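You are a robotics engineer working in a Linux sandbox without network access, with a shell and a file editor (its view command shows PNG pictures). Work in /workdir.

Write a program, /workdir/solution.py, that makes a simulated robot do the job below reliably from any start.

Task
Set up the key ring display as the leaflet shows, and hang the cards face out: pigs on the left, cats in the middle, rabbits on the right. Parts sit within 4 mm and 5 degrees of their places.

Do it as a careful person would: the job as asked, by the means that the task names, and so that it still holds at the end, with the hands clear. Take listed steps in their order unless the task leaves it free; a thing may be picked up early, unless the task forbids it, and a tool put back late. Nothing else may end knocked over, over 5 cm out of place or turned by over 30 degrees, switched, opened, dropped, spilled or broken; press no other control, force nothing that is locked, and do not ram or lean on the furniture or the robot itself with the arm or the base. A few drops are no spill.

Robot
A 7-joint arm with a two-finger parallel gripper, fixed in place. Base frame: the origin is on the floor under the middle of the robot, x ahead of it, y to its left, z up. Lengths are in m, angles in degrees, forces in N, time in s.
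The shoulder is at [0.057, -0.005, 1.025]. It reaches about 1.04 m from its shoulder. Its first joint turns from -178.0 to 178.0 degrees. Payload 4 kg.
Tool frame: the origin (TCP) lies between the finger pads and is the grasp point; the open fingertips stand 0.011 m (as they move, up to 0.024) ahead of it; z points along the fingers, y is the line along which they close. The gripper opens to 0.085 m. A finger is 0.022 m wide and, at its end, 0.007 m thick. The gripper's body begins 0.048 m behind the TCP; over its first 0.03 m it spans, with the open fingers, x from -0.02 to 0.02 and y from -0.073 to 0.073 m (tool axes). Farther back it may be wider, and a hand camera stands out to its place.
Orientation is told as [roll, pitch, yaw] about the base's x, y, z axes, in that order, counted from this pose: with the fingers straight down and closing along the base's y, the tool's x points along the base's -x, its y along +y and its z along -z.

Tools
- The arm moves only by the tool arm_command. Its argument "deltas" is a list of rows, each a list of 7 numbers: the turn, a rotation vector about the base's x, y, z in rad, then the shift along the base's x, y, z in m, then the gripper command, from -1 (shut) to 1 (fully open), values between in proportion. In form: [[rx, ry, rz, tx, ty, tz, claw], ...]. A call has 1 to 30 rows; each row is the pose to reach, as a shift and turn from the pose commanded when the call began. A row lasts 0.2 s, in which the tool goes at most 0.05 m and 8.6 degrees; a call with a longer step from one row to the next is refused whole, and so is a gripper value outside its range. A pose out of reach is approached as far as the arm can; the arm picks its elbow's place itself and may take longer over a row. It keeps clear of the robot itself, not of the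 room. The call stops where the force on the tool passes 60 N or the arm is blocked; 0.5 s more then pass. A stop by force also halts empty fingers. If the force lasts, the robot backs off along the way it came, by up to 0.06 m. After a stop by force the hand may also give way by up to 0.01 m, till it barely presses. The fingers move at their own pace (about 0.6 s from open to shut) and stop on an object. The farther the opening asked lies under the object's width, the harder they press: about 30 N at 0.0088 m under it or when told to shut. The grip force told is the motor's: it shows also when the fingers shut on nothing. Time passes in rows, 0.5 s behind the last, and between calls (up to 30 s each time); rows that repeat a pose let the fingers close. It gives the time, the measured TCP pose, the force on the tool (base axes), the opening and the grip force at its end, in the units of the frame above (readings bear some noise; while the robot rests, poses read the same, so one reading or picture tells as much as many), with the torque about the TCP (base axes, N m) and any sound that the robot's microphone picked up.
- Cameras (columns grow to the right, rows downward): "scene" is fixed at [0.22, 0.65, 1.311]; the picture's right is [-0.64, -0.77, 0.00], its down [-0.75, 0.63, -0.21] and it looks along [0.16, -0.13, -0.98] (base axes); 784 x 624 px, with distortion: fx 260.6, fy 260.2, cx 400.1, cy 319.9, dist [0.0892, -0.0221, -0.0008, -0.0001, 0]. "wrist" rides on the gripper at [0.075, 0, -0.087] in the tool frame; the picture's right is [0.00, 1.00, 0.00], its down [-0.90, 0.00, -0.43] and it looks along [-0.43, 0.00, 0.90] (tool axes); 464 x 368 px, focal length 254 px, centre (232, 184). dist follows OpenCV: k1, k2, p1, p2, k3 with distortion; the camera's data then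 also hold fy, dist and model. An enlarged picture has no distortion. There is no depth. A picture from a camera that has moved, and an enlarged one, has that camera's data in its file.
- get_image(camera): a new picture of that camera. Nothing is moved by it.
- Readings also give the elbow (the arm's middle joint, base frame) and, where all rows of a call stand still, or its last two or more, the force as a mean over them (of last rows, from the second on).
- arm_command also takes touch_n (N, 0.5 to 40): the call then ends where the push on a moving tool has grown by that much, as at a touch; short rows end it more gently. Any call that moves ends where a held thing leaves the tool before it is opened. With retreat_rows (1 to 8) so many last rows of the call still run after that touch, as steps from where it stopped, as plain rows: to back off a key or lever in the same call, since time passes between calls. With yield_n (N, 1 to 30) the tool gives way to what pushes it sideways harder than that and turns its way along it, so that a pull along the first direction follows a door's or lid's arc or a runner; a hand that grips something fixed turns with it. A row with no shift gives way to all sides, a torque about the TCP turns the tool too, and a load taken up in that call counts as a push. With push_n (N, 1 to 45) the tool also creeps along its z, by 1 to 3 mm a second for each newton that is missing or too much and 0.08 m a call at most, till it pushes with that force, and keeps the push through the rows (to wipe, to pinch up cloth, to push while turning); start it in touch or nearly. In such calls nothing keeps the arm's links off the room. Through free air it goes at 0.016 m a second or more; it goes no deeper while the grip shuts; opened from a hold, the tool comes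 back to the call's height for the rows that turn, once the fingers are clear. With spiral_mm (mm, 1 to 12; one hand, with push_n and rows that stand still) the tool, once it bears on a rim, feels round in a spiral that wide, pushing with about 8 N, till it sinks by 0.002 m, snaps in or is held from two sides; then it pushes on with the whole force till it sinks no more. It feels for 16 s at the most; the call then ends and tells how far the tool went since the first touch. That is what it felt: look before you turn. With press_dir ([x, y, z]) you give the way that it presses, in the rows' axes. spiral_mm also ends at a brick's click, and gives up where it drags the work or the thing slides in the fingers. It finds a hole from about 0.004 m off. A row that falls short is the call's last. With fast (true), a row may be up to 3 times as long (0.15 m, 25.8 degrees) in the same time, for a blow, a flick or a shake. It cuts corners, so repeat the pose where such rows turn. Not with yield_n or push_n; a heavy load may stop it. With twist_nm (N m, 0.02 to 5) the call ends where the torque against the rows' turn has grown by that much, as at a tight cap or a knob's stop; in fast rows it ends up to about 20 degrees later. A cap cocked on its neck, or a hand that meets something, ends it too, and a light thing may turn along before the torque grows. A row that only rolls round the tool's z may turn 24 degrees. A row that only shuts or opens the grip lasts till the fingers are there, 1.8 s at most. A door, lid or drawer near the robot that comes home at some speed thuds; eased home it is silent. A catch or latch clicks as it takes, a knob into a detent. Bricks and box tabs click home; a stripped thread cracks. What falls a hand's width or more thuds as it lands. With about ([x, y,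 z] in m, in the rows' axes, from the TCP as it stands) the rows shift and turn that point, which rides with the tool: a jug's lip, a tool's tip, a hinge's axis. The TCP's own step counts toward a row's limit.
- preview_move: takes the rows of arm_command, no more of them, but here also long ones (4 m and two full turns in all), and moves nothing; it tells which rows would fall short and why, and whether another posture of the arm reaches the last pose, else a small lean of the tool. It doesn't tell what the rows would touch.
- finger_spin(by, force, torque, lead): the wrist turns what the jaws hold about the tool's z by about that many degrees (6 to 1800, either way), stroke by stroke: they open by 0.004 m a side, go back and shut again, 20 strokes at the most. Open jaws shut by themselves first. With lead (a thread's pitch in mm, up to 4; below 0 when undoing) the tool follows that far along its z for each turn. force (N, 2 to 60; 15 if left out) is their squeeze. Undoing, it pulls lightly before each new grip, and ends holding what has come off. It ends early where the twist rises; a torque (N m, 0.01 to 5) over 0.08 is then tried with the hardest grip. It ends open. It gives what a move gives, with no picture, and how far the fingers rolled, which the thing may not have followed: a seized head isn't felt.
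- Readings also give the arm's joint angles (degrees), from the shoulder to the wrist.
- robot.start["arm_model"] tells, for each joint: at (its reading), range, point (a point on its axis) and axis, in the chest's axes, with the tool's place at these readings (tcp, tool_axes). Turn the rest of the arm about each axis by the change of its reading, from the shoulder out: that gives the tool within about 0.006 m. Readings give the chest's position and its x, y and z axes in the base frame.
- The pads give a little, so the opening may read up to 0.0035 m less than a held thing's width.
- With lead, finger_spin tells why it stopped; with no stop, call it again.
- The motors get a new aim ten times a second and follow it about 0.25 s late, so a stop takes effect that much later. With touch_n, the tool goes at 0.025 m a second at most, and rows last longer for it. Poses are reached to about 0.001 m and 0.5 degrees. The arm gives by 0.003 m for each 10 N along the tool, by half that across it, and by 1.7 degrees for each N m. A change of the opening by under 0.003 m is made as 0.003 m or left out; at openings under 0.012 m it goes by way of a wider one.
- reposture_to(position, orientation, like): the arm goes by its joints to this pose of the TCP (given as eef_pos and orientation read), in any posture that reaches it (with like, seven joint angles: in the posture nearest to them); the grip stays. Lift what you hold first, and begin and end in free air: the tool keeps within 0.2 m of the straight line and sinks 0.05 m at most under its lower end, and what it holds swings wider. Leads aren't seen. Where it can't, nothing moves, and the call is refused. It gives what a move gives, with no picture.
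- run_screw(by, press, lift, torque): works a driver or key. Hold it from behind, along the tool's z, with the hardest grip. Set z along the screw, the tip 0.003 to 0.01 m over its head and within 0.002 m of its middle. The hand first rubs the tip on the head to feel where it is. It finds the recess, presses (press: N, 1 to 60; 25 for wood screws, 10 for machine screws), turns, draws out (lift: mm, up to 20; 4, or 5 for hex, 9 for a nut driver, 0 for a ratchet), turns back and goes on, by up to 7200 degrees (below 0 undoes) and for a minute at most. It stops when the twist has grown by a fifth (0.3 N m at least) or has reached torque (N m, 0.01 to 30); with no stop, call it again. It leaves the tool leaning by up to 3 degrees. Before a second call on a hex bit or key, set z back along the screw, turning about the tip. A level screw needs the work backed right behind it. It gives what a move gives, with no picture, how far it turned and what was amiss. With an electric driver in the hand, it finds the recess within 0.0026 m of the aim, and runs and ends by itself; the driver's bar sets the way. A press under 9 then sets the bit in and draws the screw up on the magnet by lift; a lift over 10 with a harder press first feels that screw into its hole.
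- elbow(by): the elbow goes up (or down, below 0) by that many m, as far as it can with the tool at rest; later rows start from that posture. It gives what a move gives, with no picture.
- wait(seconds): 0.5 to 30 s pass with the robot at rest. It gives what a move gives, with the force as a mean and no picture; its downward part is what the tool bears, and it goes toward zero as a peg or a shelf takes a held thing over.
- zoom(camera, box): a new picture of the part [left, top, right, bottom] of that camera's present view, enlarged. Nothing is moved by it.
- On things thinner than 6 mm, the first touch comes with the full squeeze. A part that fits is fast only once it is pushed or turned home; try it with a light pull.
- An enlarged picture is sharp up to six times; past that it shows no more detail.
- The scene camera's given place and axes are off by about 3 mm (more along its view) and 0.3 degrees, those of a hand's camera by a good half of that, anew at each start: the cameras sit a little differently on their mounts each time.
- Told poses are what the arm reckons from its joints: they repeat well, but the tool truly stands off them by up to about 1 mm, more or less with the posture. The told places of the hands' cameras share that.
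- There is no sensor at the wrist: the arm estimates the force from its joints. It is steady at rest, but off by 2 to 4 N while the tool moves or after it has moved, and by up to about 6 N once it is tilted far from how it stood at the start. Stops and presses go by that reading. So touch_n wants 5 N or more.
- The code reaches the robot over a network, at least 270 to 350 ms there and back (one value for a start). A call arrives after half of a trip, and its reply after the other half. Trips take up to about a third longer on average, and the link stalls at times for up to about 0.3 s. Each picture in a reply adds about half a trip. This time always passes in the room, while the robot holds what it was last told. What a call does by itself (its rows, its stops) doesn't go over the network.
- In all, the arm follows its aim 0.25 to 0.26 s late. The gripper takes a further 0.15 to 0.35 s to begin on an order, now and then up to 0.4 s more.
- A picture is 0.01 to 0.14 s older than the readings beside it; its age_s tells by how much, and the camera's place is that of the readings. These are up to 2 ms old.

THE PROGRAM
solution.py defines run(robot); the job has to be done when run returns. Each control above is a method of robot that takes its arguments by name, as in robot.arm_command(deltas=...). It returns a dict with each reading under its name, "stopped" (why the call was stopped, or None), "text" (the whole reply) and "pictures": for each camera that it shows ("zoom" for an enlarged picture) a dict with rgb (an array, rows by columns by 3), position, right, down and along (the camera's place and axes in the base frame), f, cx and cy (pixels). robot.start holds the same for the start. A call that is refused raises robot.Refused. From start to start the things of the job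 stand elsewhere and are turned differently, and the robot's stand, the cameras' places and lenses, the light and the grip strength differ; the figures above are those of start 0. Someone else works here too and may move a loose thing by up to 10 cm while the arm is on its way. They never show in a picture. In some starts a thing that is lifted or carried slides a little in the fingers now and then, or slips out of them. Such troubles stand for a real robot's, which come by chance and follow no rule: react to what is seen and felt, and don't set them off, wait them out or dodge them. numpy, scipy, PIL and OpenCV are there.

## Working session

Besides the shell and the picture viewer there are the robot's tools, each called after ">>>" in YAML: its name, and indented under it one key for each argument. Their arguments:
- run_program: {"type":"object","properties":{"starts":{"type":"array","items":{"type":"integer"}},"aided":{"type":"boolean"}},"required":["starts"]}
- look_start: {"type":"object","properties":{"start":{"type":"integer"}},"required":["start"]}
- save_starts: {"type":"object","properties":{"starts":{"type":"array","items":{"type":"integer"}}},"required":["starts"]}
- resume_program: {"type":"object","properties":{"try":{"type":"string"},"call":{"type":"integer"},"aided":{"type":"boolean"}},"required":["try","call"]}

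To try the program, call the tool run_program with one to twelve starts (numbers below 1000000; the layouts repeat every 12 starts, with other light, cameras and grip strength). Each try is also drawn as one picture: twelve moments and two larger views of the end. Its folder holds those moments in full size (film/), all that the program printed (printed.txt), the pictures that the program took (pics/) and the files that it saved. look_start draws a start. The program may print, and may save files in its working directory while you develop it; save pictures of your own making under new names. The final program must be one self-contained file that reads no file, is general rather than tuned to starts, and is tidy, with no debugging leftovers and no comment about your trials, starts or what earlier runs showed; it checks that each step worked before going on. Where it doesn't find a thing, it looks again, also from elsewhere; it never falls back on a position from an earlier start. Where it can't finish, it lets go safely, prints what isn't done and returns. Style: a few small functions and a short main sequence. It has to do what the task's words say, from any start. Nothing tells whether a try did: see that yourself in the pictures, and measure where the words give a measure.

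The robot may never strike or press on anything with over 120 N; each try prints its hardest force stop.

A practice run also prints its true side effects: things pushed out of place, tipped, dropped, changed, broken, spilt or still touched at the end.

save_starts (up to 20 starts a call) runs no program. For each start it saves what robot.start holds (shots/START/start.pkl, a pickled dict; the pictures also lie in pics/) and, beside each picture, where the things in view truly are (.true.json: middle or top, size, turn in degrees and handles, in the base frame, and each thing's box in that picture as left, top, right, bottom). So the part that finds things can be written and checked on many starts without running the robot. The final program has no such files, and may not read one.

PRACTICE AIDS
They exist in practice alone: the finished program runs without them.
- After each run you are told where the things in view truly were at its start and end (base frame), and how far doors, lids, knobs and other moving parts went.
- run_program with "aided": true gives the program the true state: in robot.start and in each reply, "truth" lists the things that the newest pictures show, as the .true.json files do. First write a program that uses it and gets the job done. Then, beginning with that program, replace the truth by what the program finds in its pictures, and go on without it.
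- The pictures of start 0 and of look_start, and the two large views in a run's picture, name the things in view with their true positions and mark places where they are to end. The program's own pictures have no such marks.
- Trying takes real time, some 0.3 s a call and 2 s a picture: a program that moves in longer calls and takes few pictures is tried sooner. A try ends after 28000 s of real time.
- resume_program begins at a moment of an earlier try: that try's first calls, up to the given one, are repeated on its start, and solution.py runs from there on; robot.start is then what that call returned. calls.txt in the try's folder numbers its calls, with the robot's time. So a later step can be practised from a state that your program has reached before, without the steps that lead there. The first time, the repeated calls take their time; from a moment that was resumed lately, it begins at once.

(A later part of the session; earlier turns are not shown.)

```bash
cd /workdir; export OMP_NUM_THREADS=1 OPENBLAS_NUM_THREADS=1; for x in "61 472" "61 605" "61 644" "61 697" "61 703" "61 1305" "64 943" "64 1102" "64 1220" "64 1306" "64 1329"; do set -- $x; echo "-- $x"; grep "^$2 " runs/075_start$1/log.txt | grep "fit#\|examine" | cut -c1-130 | tail -7; done
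```

```text
-- 61 472
472 773s fit#204 peg [0.52 0.96] [0 0 -0.5] [-0.4 -0.3 -0.8] ERR [1.9 4.7 3.2]
472 774s fit#205 peg [0.48 0.98] [79.6 27.4 158.2] [-0.9 1 -3.6] ERR [1.4 4.7 -0.4]
472 774s fit#206 peg [0.54 0.86] [0 0 -0.1] [-0.2 0.1 0] ERR [1.6 4.7 3.2]
472 774s fit#207 peg [0.55 0.98] [0 0 -0.3] [0 -0.1 -0.1] ERR [2 4.7 3.1]
472 774s examine peg[1 -80 4] x[0.6 0.8 0] z[0.8 -0.6 0] -> GONE ERR [0.2 0.4 -0.5]
-- 61 605
605 1100s fit#252 peg [0.54 0.97] [0 0 0.5] [-0.3 -0.4 0.2] ERR [0.9 5.8 -11.3]
605 1102s fit#253 peg [0.53 0.97] [1.7 0.3 1.7] [-0.3 -0.3 0.7] ERR [0.9 5.7 -11.2]
605 1102s fit#254 peg [0.57 0.88] [-0.1 0 0.1] [-0.1 -0.2 0.1] ERR [1 5.5 -11.1]
605 1102s fit#255 peg [0.54 1] [0 0 -0.1] [-0.1 0.1 -0.1] ERR [0.7 5.8 -11.3]
605 1102s fit#256 peg [0.57 0.95] [-0.1 0 0] [-0.1 -0.3 0.2] ERR [1 5.4 -11]
605 1102s fit#257 peg [0.55 1] [0 0 0] [-0.1 0.2 -0.1] ERR [0.7 5.8 -11.2]
605 1102s examine peg[1 -79 4] x[-0.6 -0.8 0] z[-0.8 0.6 0] -> GONE ERR [-0.2 0.8 -0.8]
-- 61 644
644 1249s fit#264 peg [0.55 0.98] [0 0 -0.4] [0 -0.3 -1.8] ERR [-1.5 2.3 -8.5]
644 1250s fit#265 peg [0.43 0.97] [-48.7 -20.4 170.6] [-0.3 0.4 1] ERR [-2.1 2.7 -6.7]
644 1250s examine peg[129 -110 25] x[0.1 -0.9 0.4] z[-1 -0.1 0] -> GONE ERR [-27.1 5.6 19.6]
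-- 61 697
697 1373s fit#280 peg [0.79 0.83] [0 0 0] [0 0.2 -0.1] ERR [0.6 0.2 0.3]
697 1374s fit#281 peg [0.42 0.96] [51.4 23.8 170.1] [0.6 0.3 -0.8] ERR [0.4 3.8 -2]
697 1374s fit#282 peg [0.74 0.83] [0.1 0 0] [0.1 0 -0.4] ERR [0.7 0.2 -0.1]
697 1374s fit#283 peg [0.86 0.84] [0.1 0 0] [0 0 0.1] ERR [0.6 0.2 0.3]
697 1374s examine peg[1 -80 5] x[-0.6 -0.8 0] z[-0.8 0.6 0] -> peg[2 -80 5] x[-0.6 -0.8 0] z[-0.8 0.6 0] ERR [0.6 0.2 0.3]
-- 61 703
703 1387s fit#284 peg [0.66 0.7] [0 0 -0.9] [0.2 0.2 1.2] ERR [0.5 0 -1]
703 1387s fit#285 peg [0.68 0.7] [-4.1 -58 -168.7] [0.8 -0.9 -0.3] ERR [0.3 -0.5 0.8]
703 1387s examine peg[157 -116 2] x[-0.2 1 -0.1] z[1 0.2 0.2] -> GONE ERR [0.2 -0.5 -3.1]
-- 61 1305
1305 2501s fit#496 peg [0.53 0.92] [0 0 1] [0.2 -0.3 0.2] ERR [3.2 -4.8 0.2]
1305 2502s fit#497 peg [0.54 0.91] [7 -2.6 -176.3] [-0.5 -1.6 2] ERR [3.5 -4.8 0.1]
1305 2502s examine peg[154 -112 6] x[-0.3 0.9 0] z[0.9 0.3 0] -> GONE ERR [-2.5 3 1]
-- 64 943
943 1742s fit#393 peg [0.69 0.78] [-0.1 0.1 0.5] [-3.7 0.3 2.8] ERR [-1.7 -1.2 -1.1]
943 1742s fit#394 peg [0.63 0.82] [43.9 -31.5 169.9] [1 -0.4 -0.7] ERR [-1.1 -1.6 -1.3]
943 1742s examine peg[175 -82 5] x[1 0.3 0] z[0.3 -1 0] -> GONE ERR [-1 0.5 0.3]
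-- 64 1102
1102 2007s fit#461 peg [0.45 0.93] [0 0 0.7] [-0.3 0.2 0.9] ERR [4.3 -0.6 -3.1]
1102 2008s fit#462 peg [0.7 0.85] [-12.7 -25.5 -174.7] [0.1 -0.3 0.2] ERR [-0.1 -0.5 -1.4]
1102 2009s examine peg[174 -80 4] x[1 0.3 0] z[0.3 -1 0] -> GONE ERR [-1.3 1.7 -0.9]
-- 64 1220
1220 2228s fit#495 peg [0.74 0.84] [0.1 0 0.1] [0.1 0 0.4] ERR [-0.2 0.6 -2.6]
1220 2229s fit#496 peg [0.76 0.9] [16.8 40.6 -2.3] [-0.3 0.5 1.5] ERR [-0.2 0.5 -2.6]
1220 2229s examine peg[175 -82 5] x[-1 -0.3 0] z[-0.3 1 0] -> GONE ERR [-0.4 -0.2 0.4]
-- 64 1306
1306 2383s fit#523 peg [0.61 0.83] [0 0 1.8] [0.5 0.2 -0.9] ERR [0.4 -2.4 2.2]
1306 2383s fit#524 peg [0.57 0.89] [0.3 -1.7 0.1] [-0.1 -0.1 0.6] ERR [0.4 -3.1 3.3]
1306 2384s fit#525 peg [0.54 0.83] [0 0 0] [0 -0.2 -0.2] ERR [0.5 -2.5 2.1]
1306 2384s fit#526 peg [0.69 0.83] [-0.2 0 0.1] [0.1 0.1 -0.1] ERR [0.3 -2.3 2.1]
1306 2384s fit#527 peg [0.49 0.78] [0.4 0 -0.4] [-0.1 0.1 0] ERR [0.3 -3.1 3.2]
1306 2384s fit#528 peg [0.7 0.91] [-0.1 -0.1 0.2] [0.1 0.1 -0.3] ERR [0.4 -2.9 2.9]
1306 2384s examine peg[176 -82 7] x[-1 -0.2 0] z[-0.2 1 0.2] -> peg[176 -84 7] x[-0.9 -0.3 0] z[-0.3 0.9 0.2] ERR [0.4 -2.4 2.2]
-- 64 1329
1329 2436s fit#538 peg [0.32 0.95] [0 0 2.9] [-1.2 0.6 2] ERR [2.4 6.2 5.2]
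1329 2437s fit#539 peg [0.76 0.81] [-1.5 0.8 -0.6] [-0.1 0.1 0.6] ERR [-1 1.2 0.7]
1329 2437s examine peg[169 -12 7] x[-0.9 -0.3 0] z[-0.3 0.9 0.1] -> GONE ERR [-5.2 67 2]
```

```bash
cd /workdir && wc -l src/*.py && cat src/g_bench.py
```

```text
   184 src/a_geometry.py
   101 src/b_kinematics.py
   208 src/c_motion.py
   107 src/d_shapes.py
   143 src/e_kit.py
   306 src/f_vision.py
   211 src/g_bench.py
   114 src/h_camera.py
   374 src/i_plan.py
   408 src/j_look.py
   368 src/k_handle.py
   111 src/l_job.py
  2635 total
# ---------------------------------------------------------------- finding things on the bench

WORK_AREA = box(1120, (-215, 380), 2000)
FLUSH, LEANING = 0.7, 12
PEG_RIMS = MM * np.array([[((0, y, 19 * s), (0, y, 32 * s)) for y in (-2, 0, 2)] for s in (-1, 1)]
                         + [[((0, 2 * s, z), (0, 7 * s, z)) for z in (-17, 0, 17)] for s in (-1, 1)])


def lowest(shape, poses):
    """The height of the lowest corner at each pose."""
    return apply(poses[..., None, :, :] @ shape.boxes, CORNERS)[..., 2].min((-1, -2))


def within(region, points):
    return (np.abs(apply(inv(region), points)) < 1).all(-1)


def all_boxes(things, part="boxes"):
    return np.concatenate([NO_BOXES] + [getattr(thing, part) for thing in things])


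def best_few(poses, scores, count):
    """The best poses that differ from each other."""
    poses, kept = poses[np.argsort(-scores)], []
    while len(poses) and len(kept) < count:
        kept.append(poses[0])
        distance, angle = apart(poses, poses[0])
        poses = poses[(distance > 0.015) | (angle > 25)]
    return np.array(kept)


def patches(view, colour, least, join, wanted, count=800):
    """Rays through the patches of a colour, most of them near a patch's middle; gaps of join pixels are closed."""
    mask = cv2.morphologyEx(np.uint8(view.map(colour, 2) > least), cv2.MORPH_CLOSE, np.ones((join, join)))
    _, labels, stats, middles = cv2.connectedComponentsWithStats(mask)
    rows, columns = np.nonzero(labels)
    pixels, labels = np.stack([columns, rows], 1), labels[rows, columns]
    chance = wanted(view.rays(pixels)) / np.sqrt(stats[labels, cv2.CC_STAT_AREA])
    if not chance.any():
        return np.zeros((0, 3))
    drawn = rng.choice(len(pixels), count, p=chance / chance.sum())
    middles = middles[labels[drawn]]
    return view.rays(middles + (pixels[drawn] - middles) * rng.uniform(0, 1, (count, 1)) ** 2)


def tilts(kind):
    """The degrees of tilt with which a kind of thing is looked for, in turn."""
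    return [LEANING] * 2 if kind in CARDS else [FLUSH, FLUSH if kind in (LEAFLET, PLINTH, *PACKING) else LEANING]


def account_for(thing, views):
    """Take what a thing hides in these views as out of sight, and its colour as explained; on a holder or the plinth,
    that colour may still be a part's that lies there."""
    own = thing.kind.colour
    for view in views:
        view.screen(thing.screens, afresh=False)
        for colour in {own, "white" if thing.kind in CARDS else FROM_ABOVE.get(own, own)}:
            view.spend(colour, thing.boxes, 0.08 if thing.kind in (PLINTH, *PACKING) else -0.2)


def standing_out(poses, views):
    """For pegs at these poses: how much darker they are than what lies past their ends and sides, at the least.
    The shadow at the foot of a block looks like a peg in all but this."""
    total, count = np.zeros((2, len(poses), len(PEG_RIMS)))
    for view in views:
        _, index, seen = view.project(poses @ turn(Z, heading(origin(inv(poses) @ view.camera))), PEG_RIMS.reshape(-1, 3))
        light, seen = view.features[2].take(index).reshape(-1, 4, 3, 2), seen.reshape(-1, 4, 3, 2).all(3)
        total += (np.minimum(light[..., 1] - light[..., 0], 0.5) * seen).sum(2)
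        count += seen.sum(2)
    return (total / (count + 0.5)).min(1)


class Bench:
    """What is known of the bench: the frame of the kit's board, the things on and around it, the part that each
    finished step has placed, and the tool poses at which something has failed."""

    def __init__(self, frame):
        self.frame, self.things, self.placed, self.failures = frame, [], {}, []

    def all(self, kind):
        return [thing for thing in self.things if thing.kind is kind]

    def one(self, kind):
        if not self.all(kind):
            raise Trouble(f"the {kind.shape.name} is not to be seen")
        return self.all(kind)[0]

    def boxes(self, *without, part="boxes"):
        return all_boxes([thing for thing in self.things if thing not in without], part)

    def loose(self, kinds):
        return [thing for thing in self.things if thing.kind in kinds and thing not in self.placed.values()]

    def ground(self):
        return self.frame @ [BOARD, TABLE]

    def obstacles(self, *without):
        return np.concatenate([self.ground(), self.frame @ WALLS, self.boxes(*without)])

    def reframe(self):
        """Set the frame of the board by its holders, if they stand as packed."""
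        seen, packed = origin(np.array([self.one(kind).pose for kind in PACKING])), origin(np.array(list(PACKING.values())))
        twist = turn(Z, heading(seen[1:].mean(0) - seen[0]) - heading(packed[1:].mean(0) - packed[0]))
        frame = shift(seen.mean(0)) @ twist @ shift(-packed.mean(0))
        if norm(apply(frame, packed) - seen, axis=1).max() < 6 * MM:
            self.frame = frame

    def display(self):
        """The broad parts of the display so far, and all of them as one thing."""
        broad = {step: part for step, part in self.placed.items() if step.kind in (PLINTH, POST, PANEL, HEADER)}
        shape = joined(*[(step.kind.shape, step.pose) for step in broad])
        return broad.values(), Thing(Kind(shape, "red wood", 1, [EYE], least=(0.45, 0, 0)), level(self.one(PLINTH).pose))

    def stand(self, T):
        """Take the display to stand at this pose, with all its parts in their places."""
        for step, part in self.placed.items():
            part.pose = T @ step.rest

    def homes(self, kind):
        """The poses in which a kind of part is packed."""
        if kind in LAID_OUT:
            return self.frame @ np.reshape(LAID_OUT[kind], (-1, 4, 4))
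        holder, poses, _ = SLOTS[kind]
        return self.one(holder).pose @ poses @ (at(y=-3.3) @ turn(X, 6) if kind in CARDS else EYE)

    def floor(self):
        """The boxes that things can lie on."""
        return np.concatenate([self.ground(), all_boxes([thing for thing in self.things if thing.kind in (PLINTH, *PACKING)])])

    def holds(self, points):
        """Which points are on the part of the bench where things may lie."""
        behind = [within(thing.pose @ box(440, (0, 400), 1000), points) for thing in self.all(LEAFLET)]
        return within(self.frame @ WORK_AREA, points) & ~np.any(behind, 0)

    def floor_points(self):
        """A grid of points just over all on which things may lie."""
        eye = origin(self.frame) + 20 * Z
        ways = origin(self.frame @ products(at(x=np.arange(-550, 551, 22)), at(y=np.arange(-180, 331, 22)))) - eye
        points = eye + ways * entering(eye, ways, self.floor())[:, None] + 5 * MM * Z
        return points[self.holds(points)]

    def bears(self, thing):
        """Whether a thing rests on something, and is not sunk into the bench."""
        over, beside = (clearance(thing.boxes[None], boxes)[0] for boxes in (self.ground(), self.boxes(thing)))
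        return over > -6.5 * MM and min(over, beside) < 6.5 * MM

    def credit(self, thing, views):
        """By how much the views, each by itself, bear a thing out better than they must. One that cuts into others
        where they have no place for it needs more."""
        cuts = clearance(thing.boxes[None], self.boxes(thing))[0] < -6 * MM and not place_of(self, thing).mouths
        shares = [best_fit(thing.kind, thing.pose, [view], leeway(1, 1, 1, 1), searching=False)[1][0] for view in views]
        return np.mean(shares) - (0.75 if cuts else 0.58) - (not self.bears(thing))

    def guesses(self, kind, view, tilt):
        """Poses in which a thing would lie, give or take some degrees of tilt, where the view shows its colour."""
        def reach(rays, height):
            return view.eye + rays * ((height - view.eye[2]) / rays[:, 2])[:, None]

        colour = FROM_ABOVE.get(kind.colour, kind.colour)
        rays = np.concatenate([patches(view, colour, *rule, lambda rays: self.holds(reach(rays, self.frame[2, 3])))
                               for rule in ((0.1, 7), (0.05, 55))])
        tilts = turn(X, rng.standard_t(3, len(rays)) * tilt) @ turn(Y, rng.standard_t(3, len(rays)) * tilt / 2)
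        poses = turn(Z, rng.uniform(0, 360, len(rays))) @ tilts @ rng.choice(kind.lies, len(rays))
        heights = view.eye[2] + rays[:, 2] * np.minimum(entering(view.eye, rays, self.floor()), 2)
        lifts = -lowest(kind.shape, poses)
        tops = lifts * (kind in (POST, PANEL))
        poses[:, :3, 3] = reach(rays, heights + lifts + tops) - tops[:, None] * Z
        return poses

    def search(self, kind, views, tilt=FLUSH, hints=NO_BOXES):
        """Look all over the views for one more thing of a kind."""
        poses = self.homes(kind) if kind is LEAFLET else np.concatenate([self.guesses(kind, view, tilt) for view in views])
        if not len(poses):
            return None

        def bonus(poses):
            return 3 * len(views) * standing_out(poses, views) if kind is PEG else 0

        poses = np.concatenate([hints, best_few(poses, match(kind.shape, poses, views, 4 * MM) + bonus(poses), 10)])
        poses, scores = climb(kind.shape, poses, views, leeway(tilt, 10, 10, 4 + tilt / 4))
        poses = best_few(poses, scores + bonus(poses), max(8 // len(kind.alike), 1) if tilt > FLUSH else 1)
        found = fit(kind, products(poses, kind.alike), views, leeway(tilt / 2, 3, 3, 2))
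        if found is None or not within(self.frame @ box(1400, 1000, (-40, 250)), origin(found)):
            return None
        return None if kind is PEG and standing_out(found[None], views)[0] < 0.08 else settled(kind, found)

    def missing(self):
        return [kind for kind in KINDS if len(self.all(kind)) < kind.count]

    def add(self, thing, views):
        self.things.append(thing)
        account_for(thing, views)

    def seek(self, views, kinds=KINDS):
        """Add the missing things that the views show, flush on what bears them or else leaning. Gives those things."""
        count = len(self.things)
        for kind in kinds:
            for tilt in tilts(kind) * kind.count:
                if kind in self.missing() and (found := self.search(kind, views, tilt)) is not None:
                    self.add(Thing(kind, found, kind in MARKS), views)
        return self.things[count:]

    def find(self, kind, starts, views, spread):
        """Add a thing of this kind at each of the starts where the views show one."""
        for start in starts[np.argsort(-match(kind.shape, starts, views, 2 * MM))]:
            if len(self.all(kind)) < kind.count and agreement(kind, start, views)[1] > 0.5 * kind.least[1]:
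                found = fit(kind, [start] * 2, views, spread)
                if found is not None:
                    self.add(Thing(kind, settled(kind, found), kind is HEADER or kind in MARKS and bool(self.placed)), views)
```

```bash
cd /workdir && cat src/j_look.py
```

```text
# ---------------------------------------------------------------- looking

UNKNOWN = np.array([box(1000, 500, (0, 110)), box(1300, (200, 450), (0, 280))])
DISPLAY_FRONT = products(at(x=np.arange(-120, 121, 60)), at(z=np.arange(0, 241, 60)), at(y=-50))
PEG_TIP = np.array([((2.4, y, 25), Z) for y in (-1.5, -0.5, 0.5, 1.5)]
                   + [((0, 3.94 * s, z), s * Y) for s in (-1, 1) for z in (13, 17, 21)])


def surface_of(thing, most=60):
    """Some points on a thing, and the normals times areas that go with them."""
    spots = thing.kind.shape.spots
    spots = spots[rng.permutation(len(spots))[:most]]
    return apply(thing.pose, spots[:, 0]), spots[:, 1] @ thing.pose[:3, :3].T


def lettering(header, view):
    """How much the view looks like the text "little charms", upright on the front of a header at this pose."""
    x, z = np.meshgrid(np.arange(-80, 80.1, 1), np.arange(-20, 20.1, 1))
    points = np.stack([x, np.full(x.shape, -7.5), z], -1).reshape(-1, 3) * MM
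    seen = view.sees(HEADER.shape, header, points).reshape(x.shape)
    letters, ascenders, gap = np.abs(z) < 6, np.abs(z - 10.5) < 2, (np.abs(z) < 6) & (np.abs(x + 16) < 4)
    if seen[letters].mean() < 0.4 or unit(origin(header) - view.eye) @ header[:3, 1] < 0.25:
        return 0
    light = view.features[2].take(view.project(header[None], points)[1][0]).reshape(x.shape)
    ink = seen & (light > np.percentile(light[seen], 35) + 0.25)

    def inked(zone):
        return ink[zone].sum() / max(seen[zone].sum(), 1)

    upright = 2 * (inked(ascenders) - inked(ascenders[::-1, ::-1])) - inked(gap) + inked(gap[::-1, ::-1])
    return inked(letters) + upright - 3 * max(inked(z > 15), inked(z < -15)) - 0.05


def legibility(kind, T, view):
    """How clearly the view shows the marks of a part at this pose: 0 where they would be out of sight."""
    if kind is HEADER:
        return lettering(T, view)
    *_, share, strength, length = edge_misses(MARKS[kind][1], T, view, 0.6 * MM)
    return length @ (strength * np.exp(-share ** 2) - 0.3) / (length.sum() + 30)


class Lookout:
    """Keeps what is known of the bench up to date, with the hand's camera."""

    def __init__(self, arm):
        self.arm, self.camera, self.bench, self.surveys = arm, HandCamera(arm), Bench(AHEAD), 0

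    def obstacles(self):
        return self.bench.obstacles(self.arm.held)

    def close_up(self, thing, points=None):
        return self.camera.close_up(thing.corners if points is None else points, self.bench.boxes(thing, part="screens"))

    def best_views(self, tools, points, areas, least_room):
        """Those of these tool poses from which a surface shows, the best first."""
        arm, screens = self.arm, self.bench.boxes(self.arm.held, part="screens")
        worth = -0.1 * efforts(tools[:, None], self.obstacles())[1].min(1) - np.array([0.3, 0.001]) @ apart(tools, arm.tool)
        room = clearance(tools[:, None] @ arm.boxes(), np.concatenate([self.obstacles(), STAND]))
        possible = np.isfinite(worth) & (room >= least_room)
        sight = np.array([self.camera.sight(tool, points, areas, np.concatenate([screens, tool @ arm.screens()]))
                          for tool in tools[possible]])
        order = np.argsort(-worth[possible] - sight / sight.max(initial=0.01))
        return tools[possible][order[sight[order] > 0.03]]

    def visit(self, points, areas, unlike=(), count=400):
        """Go to where a surface shows well, from another side than in any views given. Gives whether there is such a place."""
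        ways = unit(unit(rng.normal(size=(count, 3)) * [1, 1, 0]) - Z * np.tan(rng.uniform(0.5, 1.5, (count, 1))))
        distances = np.maximum(1.3 * np.ptp(points, axis=0).max(), 0.17) + rng.uniform(0, 0.12, (count, 1))
        tools = self.camera.aimed(points.mean(0), ways, distances, rng.normal(size=(count, 3)))
        for view in unlike:
            tools = tools[unit(origin(tools @ self.camera.lens) - points.mean(0)) @ unit(view.eye - points.mean(0)) < 0.85]
        return any(self.arm.reach(tool, self.obstacles()) for tool in self.best_views(tools, points, areas, 0.03)[:5])

    def examine(self, thing):
        """Look for a thing anew in close views from two sides, however it may lie. Where it isn't there after all,
        it is struck off. Gives whether it is kept."""
        bench, kind, views = self.bench, thing.kind, []
        for _ in range(2):
            if self.visit(*surface_of(thing), views):
                views.append(self.close_up(thing, np.concatenate(thing.corners + CORNERS[:, None] * 0.028)))
        if not views:
            return True
        bench.things.remove(thing)
        for other in bench.things:
            account_for(other, views)
        found = [Thing(kind, T) for tilt in tilts(kind) if (T := bench.search(kind, views, tilt, thing.pose[None])) is not None]
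        credits = [bench.credit(other, views) for other in found]
        if max(credits, default=0) > 0:
            thing.pose, thing.doubtful = found[np.argmax(credits)].pose, kind in MARKS
            bench.things.append(thing)
        return thing in bench.things

    def gather(self, views):
        """Add the missing things that the views show and a close look bears out."""
        for _ in range(3):
            if all([self.examine(thing) for thing in self.bench.seek(views) if thing.kind in GRIPS]):
                break

    def sight(self, thing, views, mm):
        """Add a close view of a thing from here to the views, and set its pose by them. Gives how far it has moved,
        or inf where it had to be looked for anew."""
        views.append(self.close_up(thing))
        with suppress(Trouble):
            moved = refit(thing, views, mm)
            if agreement(thing.kind, thing.pose, views[-1:])[0] > 0.45 and self.bench.bears(thing):
                return moved
        views.clear()
        if not self.examine(thing):
            raise Trouble(f"the {thing.kind.shape.name} has been moved")
        return np.inf

    def inspect(self, thing, mm):
        """Look closely at a thing from where it shows well."""
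        self.visit(*surface_of(thing))
        self.sight(thing, [], mm)

    def read(self, thing):
        """Look at the two sides of a part that may bear its marks till they show, to tell which way round it is."""
        kind, views, (points, areas) = thing.kind, [], surface_of(thing, 999)
        normal = thing.pose[:3, :3] @ MARKS[kind][0]
        for side in sorted((normal, -normal), key=lambda side: side @ (origin(thing.pose) - SHOULDER)):
            on_side = unit(areas) @ side > 0.9
            if thing.doubtful and self.visit(points[on_side], areas[on_side]) and self.sight(thing, views, 3) < np.inf:
                scores = np.array([[legibility(kind, T, view) for view in views] for T in thing.pose @ kind.alike])
                best = scores.sum(1).argmax()
                thing.pose, thing.doubtful = thing.pose @ kind.alike[best], scores[best, -1] < 0.3

    def check_store(self, thing):
        """Take a round thing that stands in its holder to be where the holder is seen to have it: being large, the
        holder shows better how far off it is. Gives whether the thing is such a one."""
        place = place_of(self.bench, thing)
        if place.base is not PEG_BLOCK:
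            return False
        refit(self.bench.one(PEG_BLOCK), [self.close_up(self.bench.one(PEG_BLOCK))], 3)
        thing.pose = located(self.bench, place.drawn).turned_like(thing.pose)
        return True

    def check_hold(self):
        """See how the held thing sits in the fingers. A board shows little more than its top edge, and is taken to
        have sunk and turned about the pads only. Gives how far it has moved."""
        arm, thing, handling = self.arm, self.arm.held, HANDLING[self.arm.held.kind]
        close = handling.doubt * np.repeat([np.radians(1), MM], 3)
        wider = np.array([np.append(close[:3] * [1, 5, 1], [4 * MM, close[4], 4 * MM]),
                          np.append(np.minimum(30 * close[:3], [0.05, 0.17, 0.05]), [0.01, MM, 0.01])])
        pivot, way = thing.pose, origin(thing.pose) - origin(arm.tool @ self.camera.lens)
        if thing.kind in (PANEL, HEADER):
            pivot, way, wider = arm.tool @ at(z=12), -Z, wider * [0.3, 1, 0.3, 0.15, 0.7, 1]
        hold, axes = inv(pivot) @ thing.pose, facing(way, np.cross(arm.tool[:3, 1], way))[:3, :3]
        hinged = Thing(replace(thing.kind, shape=joined((thing.kind.shape, hold))), pivot)
        moved = track(hinged, hinged.kind, [self.close_up(thing)], [close, *wider], axes, handling.share)
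        thing.pose = hinged.pose @ hold
        arm.take(thing)
        return moved

    def peek(self, holder, point, out, count=200):
        """Shift the hand till it has a good view of a mouth from another side, and take that view."""
        across = facing(out, X + 0.3 * Y + 0.1 * Z, origin(holder.pose @ shift(point)))
        ring = origin(across @ SPINS[::2] @ at(x=13, z=1))
        steps = np.clip(rng.normal(size=(count, 6)), -1.3, 1.3) * rng.uniform(0.3, 1, (count, 1)) * np.repeat([0.22, 0.05], 3)
        ways = nudged(self.arm.tool, steps[:, None] * np.linspace([0], [1], 11))
        room = clearance((ways[:, 1:, None] @ self.arm.boxes()).reshape(count, -1, 4, 4), self.obstacles(), 9 * MM)
        rays = unit(origin(ways[:, [0, -1]] @ self.camera.lens) - origin(across))
        parallax = norm(rays[:, 0] - rays[:, 1], axis=1) * (room > 8 * MM)
        tools = ways[parallax > min(0.2, 0.4 * parallax.max()), -1]
        for tool in self.best_views(tools, ring, np.tile(out, (len(ring), 1)), 8 * MM) if len(tools) else []:
            if np.abs(reaching(tool, self.arm.joints) - self.arm.joints).max() < 25:
                self.arm.line(tool)
                break
        return self.close_up(holder, apply(across, CORNERS * [0.04, 0.04, 0]))

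    def follow(self, point, mm=2.5):
        """See from here where the display stands. Where it tips, it is taken to have shifted as it has at the point."""
        parts, whole = self.bench.display()
        local = inv(whole.pose) @ shift(point)
        views = [self.camera.close_up(whole.corners, self.bench.boxes(*parts, part="screens"))]
        with suppress(Hidden):
            track(whole, in_sight(whole, views), views, [slack(whole.kind, mm) * k for k in (1, 2, 4)], enough=0.6)
            self.bench.stand(shift(origin(whole.pose @ local) - origin(level(whole.pose) @ local)) @ level(whole.pose))

    def follow_place(self, place):
        """Move a place in the display along with the display."""
        if place.drawn in STEPS:
            self.follow(origin(place.pose))
            place.pose = located(self.bench, place.drawn).pose

    def check_mouths(self, place):
        """Look at the mouths of a place from two sides, and move the place to where they are."""
        start = self.arm.tool
        self.follow_place(place)
        for holder, point in place.mouths:
            views = [self.close_up(holder), self.peek(holder, point, place.out)]
            self.arm.go(start)
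            with suppress(Trouble if holder.kind is POST else Hidden):
                refit(holder, views, 1.3)
            place.pose = located(self.bench, place.drawn).pose

    def gauge(self, peg, place):
        """Find a peg in the display by its dark tip. Gives how far it is out of its hole, or None if the tip is hidden."""
        peg.pose = place.rest
        view = self.close_up(peg)
        tip, outward = np.swapaxes(PEG_TIP @ facing(Z, -origin(inv(peg.pose) @ view.camera))[:3, :3].T, 0, 1)
        if not view.project(place.pose @ sagging(np.array([0, 3.0])), (tip + 1.5 * outward) * MM)[2].all():
            return None
        out, aside = np.reshape(np.meshgrid(np.arange(-0.6, 5.7, 0.1), np.arange(-6, 6.1, 0.5)), (2, -1))
        poses = place.pose @ sagging(out, aside)
        scores = darkness(view, poses, tip, outward)
        FITLOG(PEG, peg.pose, poses[scores.argmax()], [view], np.array([scores.max(), out[scores.argmax()]]), True, peg.pose[:3, :3])
        if scores.max() < 0.15:
            raise Trouble("a peg is not in its hole")
        peg.pose = poses[scores.argmax()]
        return out[scores.argmax()] * MM

    def looseness(self, steps):
        """How far the pegs of these steps are out of their holes, as far as three places show them."""
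        outs = dict.fromkeys(steps)
        for _ in range(3):
            unseen = [step for step in steps if outs[step] is None]
            if unseen:
                tips = np.array([located(self.bench, step).rest @ at(z=25) for step in unseen])
                self.visit(origin(tips), unit(tips[:, :3, 1] + tips[:, :3, 2]))
                self.follow(origin(tips).mean(0))
                outs.update({step: self.gauge(self.bench.placed[step], located(self.bench, step)) for step in unseen})
        return {step: out or 0 for step, out in outs.items()}

    def twists(self, steps):
        """See how the cards of these steps hang. Gives by how many degrees each is turned from the front."""
        self.follow(origin(located(self.bench, steps[0]).pose))
        twists = {}
        for step in steps:
            card = self.bench.placed[step]
            with suppress(Hidden):
                refit(card, [self.close_up(card)], 3)
            twists[step] = abs(heading((inv(located(self.bench, step).pose) @ card.pose)[:3, 0]))
        return twists

    def face_display(self):
        """Go to where the front of the display shows well. Gives whether there is such a place."""
        front = self.bench.one(PLINTH).pose @ DISPLAY_FRONT
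        return self.visit(origin(front), -front[:, :3, 1])

    def check_seat(self, thing, place):
        """See that a thing which has been let go at a place has stayed there."""
        thing.pose = landing(thing.kind, place.pose)
        if not place.mouths:
            self.inspect(thing, 6)
            return
        self.follow_place(place)
        thing.pose = place.rest
        if thing.kind is PEG and place.drawn in STEPS:
            self.gauge(thing, place)
            return
        refit(thing, [self.close_up(thing)], 2)
        if not place.has(thing):
            raise Trouble(f"the {thing.kind.shape.name} does not sit right")

    def overlook(self, middle):
        """Go to where the bench shows round so many mm right of its middle, each time a little differently.
        Gives whether there is a way."""
        spread = np.linspace(0.5 * min(self.surveys, 1), 1.5, 40)
        a, b, up, yaw, tilt = rng.normal(size=(5, 40)) * np.array([[40], [50], [15], [25], [8]]) * spread
        eyes = self.bench.frame @ at(middle + a, b - 110, 480 + up) @ turn(Z, 90 + yaw) @ turn(Y, tilt - 30) @ turn(X, 180)
        tools, obstacles = eyes @ shift(-origin(self.camera.lens)), np.concatenate([self.obstacles(), self.bench.frame @ UNKNOWN])
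        return any(self.arm.reach(tool, obstacles) for tool in tools[efforts(tools[:, None])[1].min(1) < 2][:8])

    def find_board(self):
        """Find the kit's board with the scene camera, or else with the hand's."""
        frame = board_frame(self.arm.robot.get_image(camera="scene")["pictures"]["scene"])
        for middle in (0, 150, -150):
            if frame is None and self.overlook(middle):
                frame = board_frame(self.camera.wide_picture())
        if frame is None:
            raise Trouble("the kit is not to be seen")
        self.bench.frame = level(frame)

    def survey(self):
        """Take pictures of the whole bench, and of the display from its front."""
        arm, bench = self.arm, self.bench
        if not arm.held:
            arm.fingers(OPEN)
        pictures = [self.camera.wide_picture() for middle in (380, 80, -250) if self.overlook(middle)]
        if not pictures:
            raise Trouble("the arm found no way to look at the bench")
        if self.camera.white is None:
            self.camera.calibrate(white_of([picture["rgb"] for picture in pictures]))
        if len(bench.placed) > 3 and self.face_display():
            pictures.append(self.camera.wide_picture())
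        self.surveys += 1
        return [self.camera.view(picture, arm.screens()) for picture in pictures]

    def confirm(self, thing, views):
        """Whether a known thing is still where it was, as far as the views can tell."""
        for view in views:
            view.screen(self.bench.boxes(thing, self.arm.held, part="screens"))
        trial = replace(thing)
        try:
            return (agreement(thing.kind, thing.pose, views)[2] < 0.02
                    or refit(trial, views, 2) < 5 * MM and slid(thing.kind, trial.pose, views) is trial.pose)
        except Trouble as trouble:
            return isinstance(trouble, Hidden)

    def still_there(self, step):
        """Whether a close look shows the part of a step in the display."""
        part = self.bench.placed[step]
        for _ in range(2):
            try:
                self.visit(*surface_of(part))
                self.check_seat(part, located(self.bench, step))
                return True
            except Trouble:
                part.pose = located(self.bench, step).rest
        return False

    def check_display(self, views):
        """Find the display again, and strike off the parts that have left it: any that holds no later one, and
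        that the views don't bear out."""
        bench, (parts, whole) = self.bench, self.bench.display()
        for view in views:
            view.screen(bench.boxes(*parts, self.arm.held, part="screens"))
        starts = [whole.pose] * 2
        if agreement(whole.kind, whole.pose, views)[0] < 0.5:
            starts += [T for T in [bench.search(PLINTH, views) for _ in range(3)] if T is not None]
        found = fit(whole.kind, starts, views, slack(whole.kind, 4))
        bench.stand(level(whole.pose if found is None else found))
        for step in reversed(STEPS[1:]):
            if step in bench.placed and not any(earlier is step for later in bench.placed for earlier, _ in later.mouths):
                part = bench.placed[step]
                for view in views:
                    view.screen(bench.boxes(part, self.arm.held, part="screens"))
                edges, colour, share = agreement(part.kind, part.pose, views)
                if not (min(edges, colour) > 0.6 and share > 0.05 or self.still_there(step)):
                    bench.things.remove(bench.placed.pop(step))

    def verify(self, things):
        """Strike off those of these things that a close look does not bear out."""
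        for thing in things:
            with suppress(Trouble):
                self.inspect(thing, 3)

    def recall(self, views):
        """Go through the known things that the views don't bear out, or that were left in the display unchecked. A
        part gets a close look; what parts may cover stays where it was, unless it shows clearly elsewhere."""
        bench = self.bench
        for thing in bench.loose(KINDS):
            if thing is self.arm.held or place_of(bench, thing).drawn not in STEPS and self.confirm(thing, views):
                continue
            if thing.kind in GRIPS:
                self.verify([thing])
            elif (found := bench.search(thing.kind, views, FLUSH, thing.pose[None])) is not None:
                if agreement(thing.kind, found, views)[0] > agreement(thing.kind, thing.pose, views)[0] + 0.15:
                    thing.pose = found

    def take_stock(self, views):
        """Keep the things that are still there, and find the others: first where they belong, then anywhere."""
        bench = self.bench
        self.recall(views)
        known, bench.things = bench.things, []
        for view in views:
            view.screen(NO_BOXES)
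        for thing in known:
            bench.add(thing, views * (thing is not self.arm.held))
        for spread, kind in itertools.product((leeway(0.1, 1, 4, 2), leeway(0.1, 3, 10, 6)), PACKING):
            bench.find(kind, bench.homes(kind), views, spread)
        bench.seek(views, PACKING)
        bench.reframe()
        self.arm.brink = bench.frame @ at(y=-110)
        for kind in (HEADER, PANEL, POST, PEG, *CARDS, FINIAL):
            bench.find(kind, bench.homes(kind), views, leeway(2 if kind in CARDS else 1, 1, 2, 1))
        for kind in bench.missing():
            if bench.placed and kind in GRIPS:
                bench.find(kind, np.array([place.rest for place in places_for(bench, kind, STEPS)]), views, slack(kind, 3))
        self.verify([thing for thing in bench.loose(GRIPS) if known and thing not in known])
        self.gather(views)

    def rummage(self, views):
        """Look for what is missing in the patches of the bench that the views show worst, the largest first."""
        bench, points = self.bench, self.bench.floor_points()
        unseen = 1 / (1 + sum(view.project(EYE[None], points)[2][0] for view in views)) ** 3
        near = norm(points[:, None] - points, axis=2) < 0.12
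        for _ in range(4):
            patch = near[(near @ unseen).argmax()]
            if bench.missing() and self.visit(points[patch], unseen[patch, None] * Z):
                view = self.camera.view(self.camera.wide_picture(), self.arm.screens())
                for thing in bench.things:
                    account_for(thing, [view])
                self.gather([view])
            unseen[patch] *= 0.01

    def look_over(self):
        """Find all things on the bench, from more places if need be, and see which steps are done."""
        bench = self.bench
        if not bench.things:
            self.find_board()
        views = self.survey()
        if len(bench.placed) == 1:
            bench.placed.clear()
        if bench.placed:
            self.check_display(views)
        self.take_stock(views)
        bench.placed[STEPS[0]] = bench.one(PLINTH)
        if bench.missing() and bench.one(LEAFLET):
            self.rummage(views)
        for step in STEPS[1:]:
            for thing in bench.all(step.kind):
                if thing not in (self.arm.held, *bench.placed.values()) and located(bench, step).has(thing):
                    bench.placed.setdefault(step, thing)
        bench.stand(level(bench.one(PLINTH).pose))
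```

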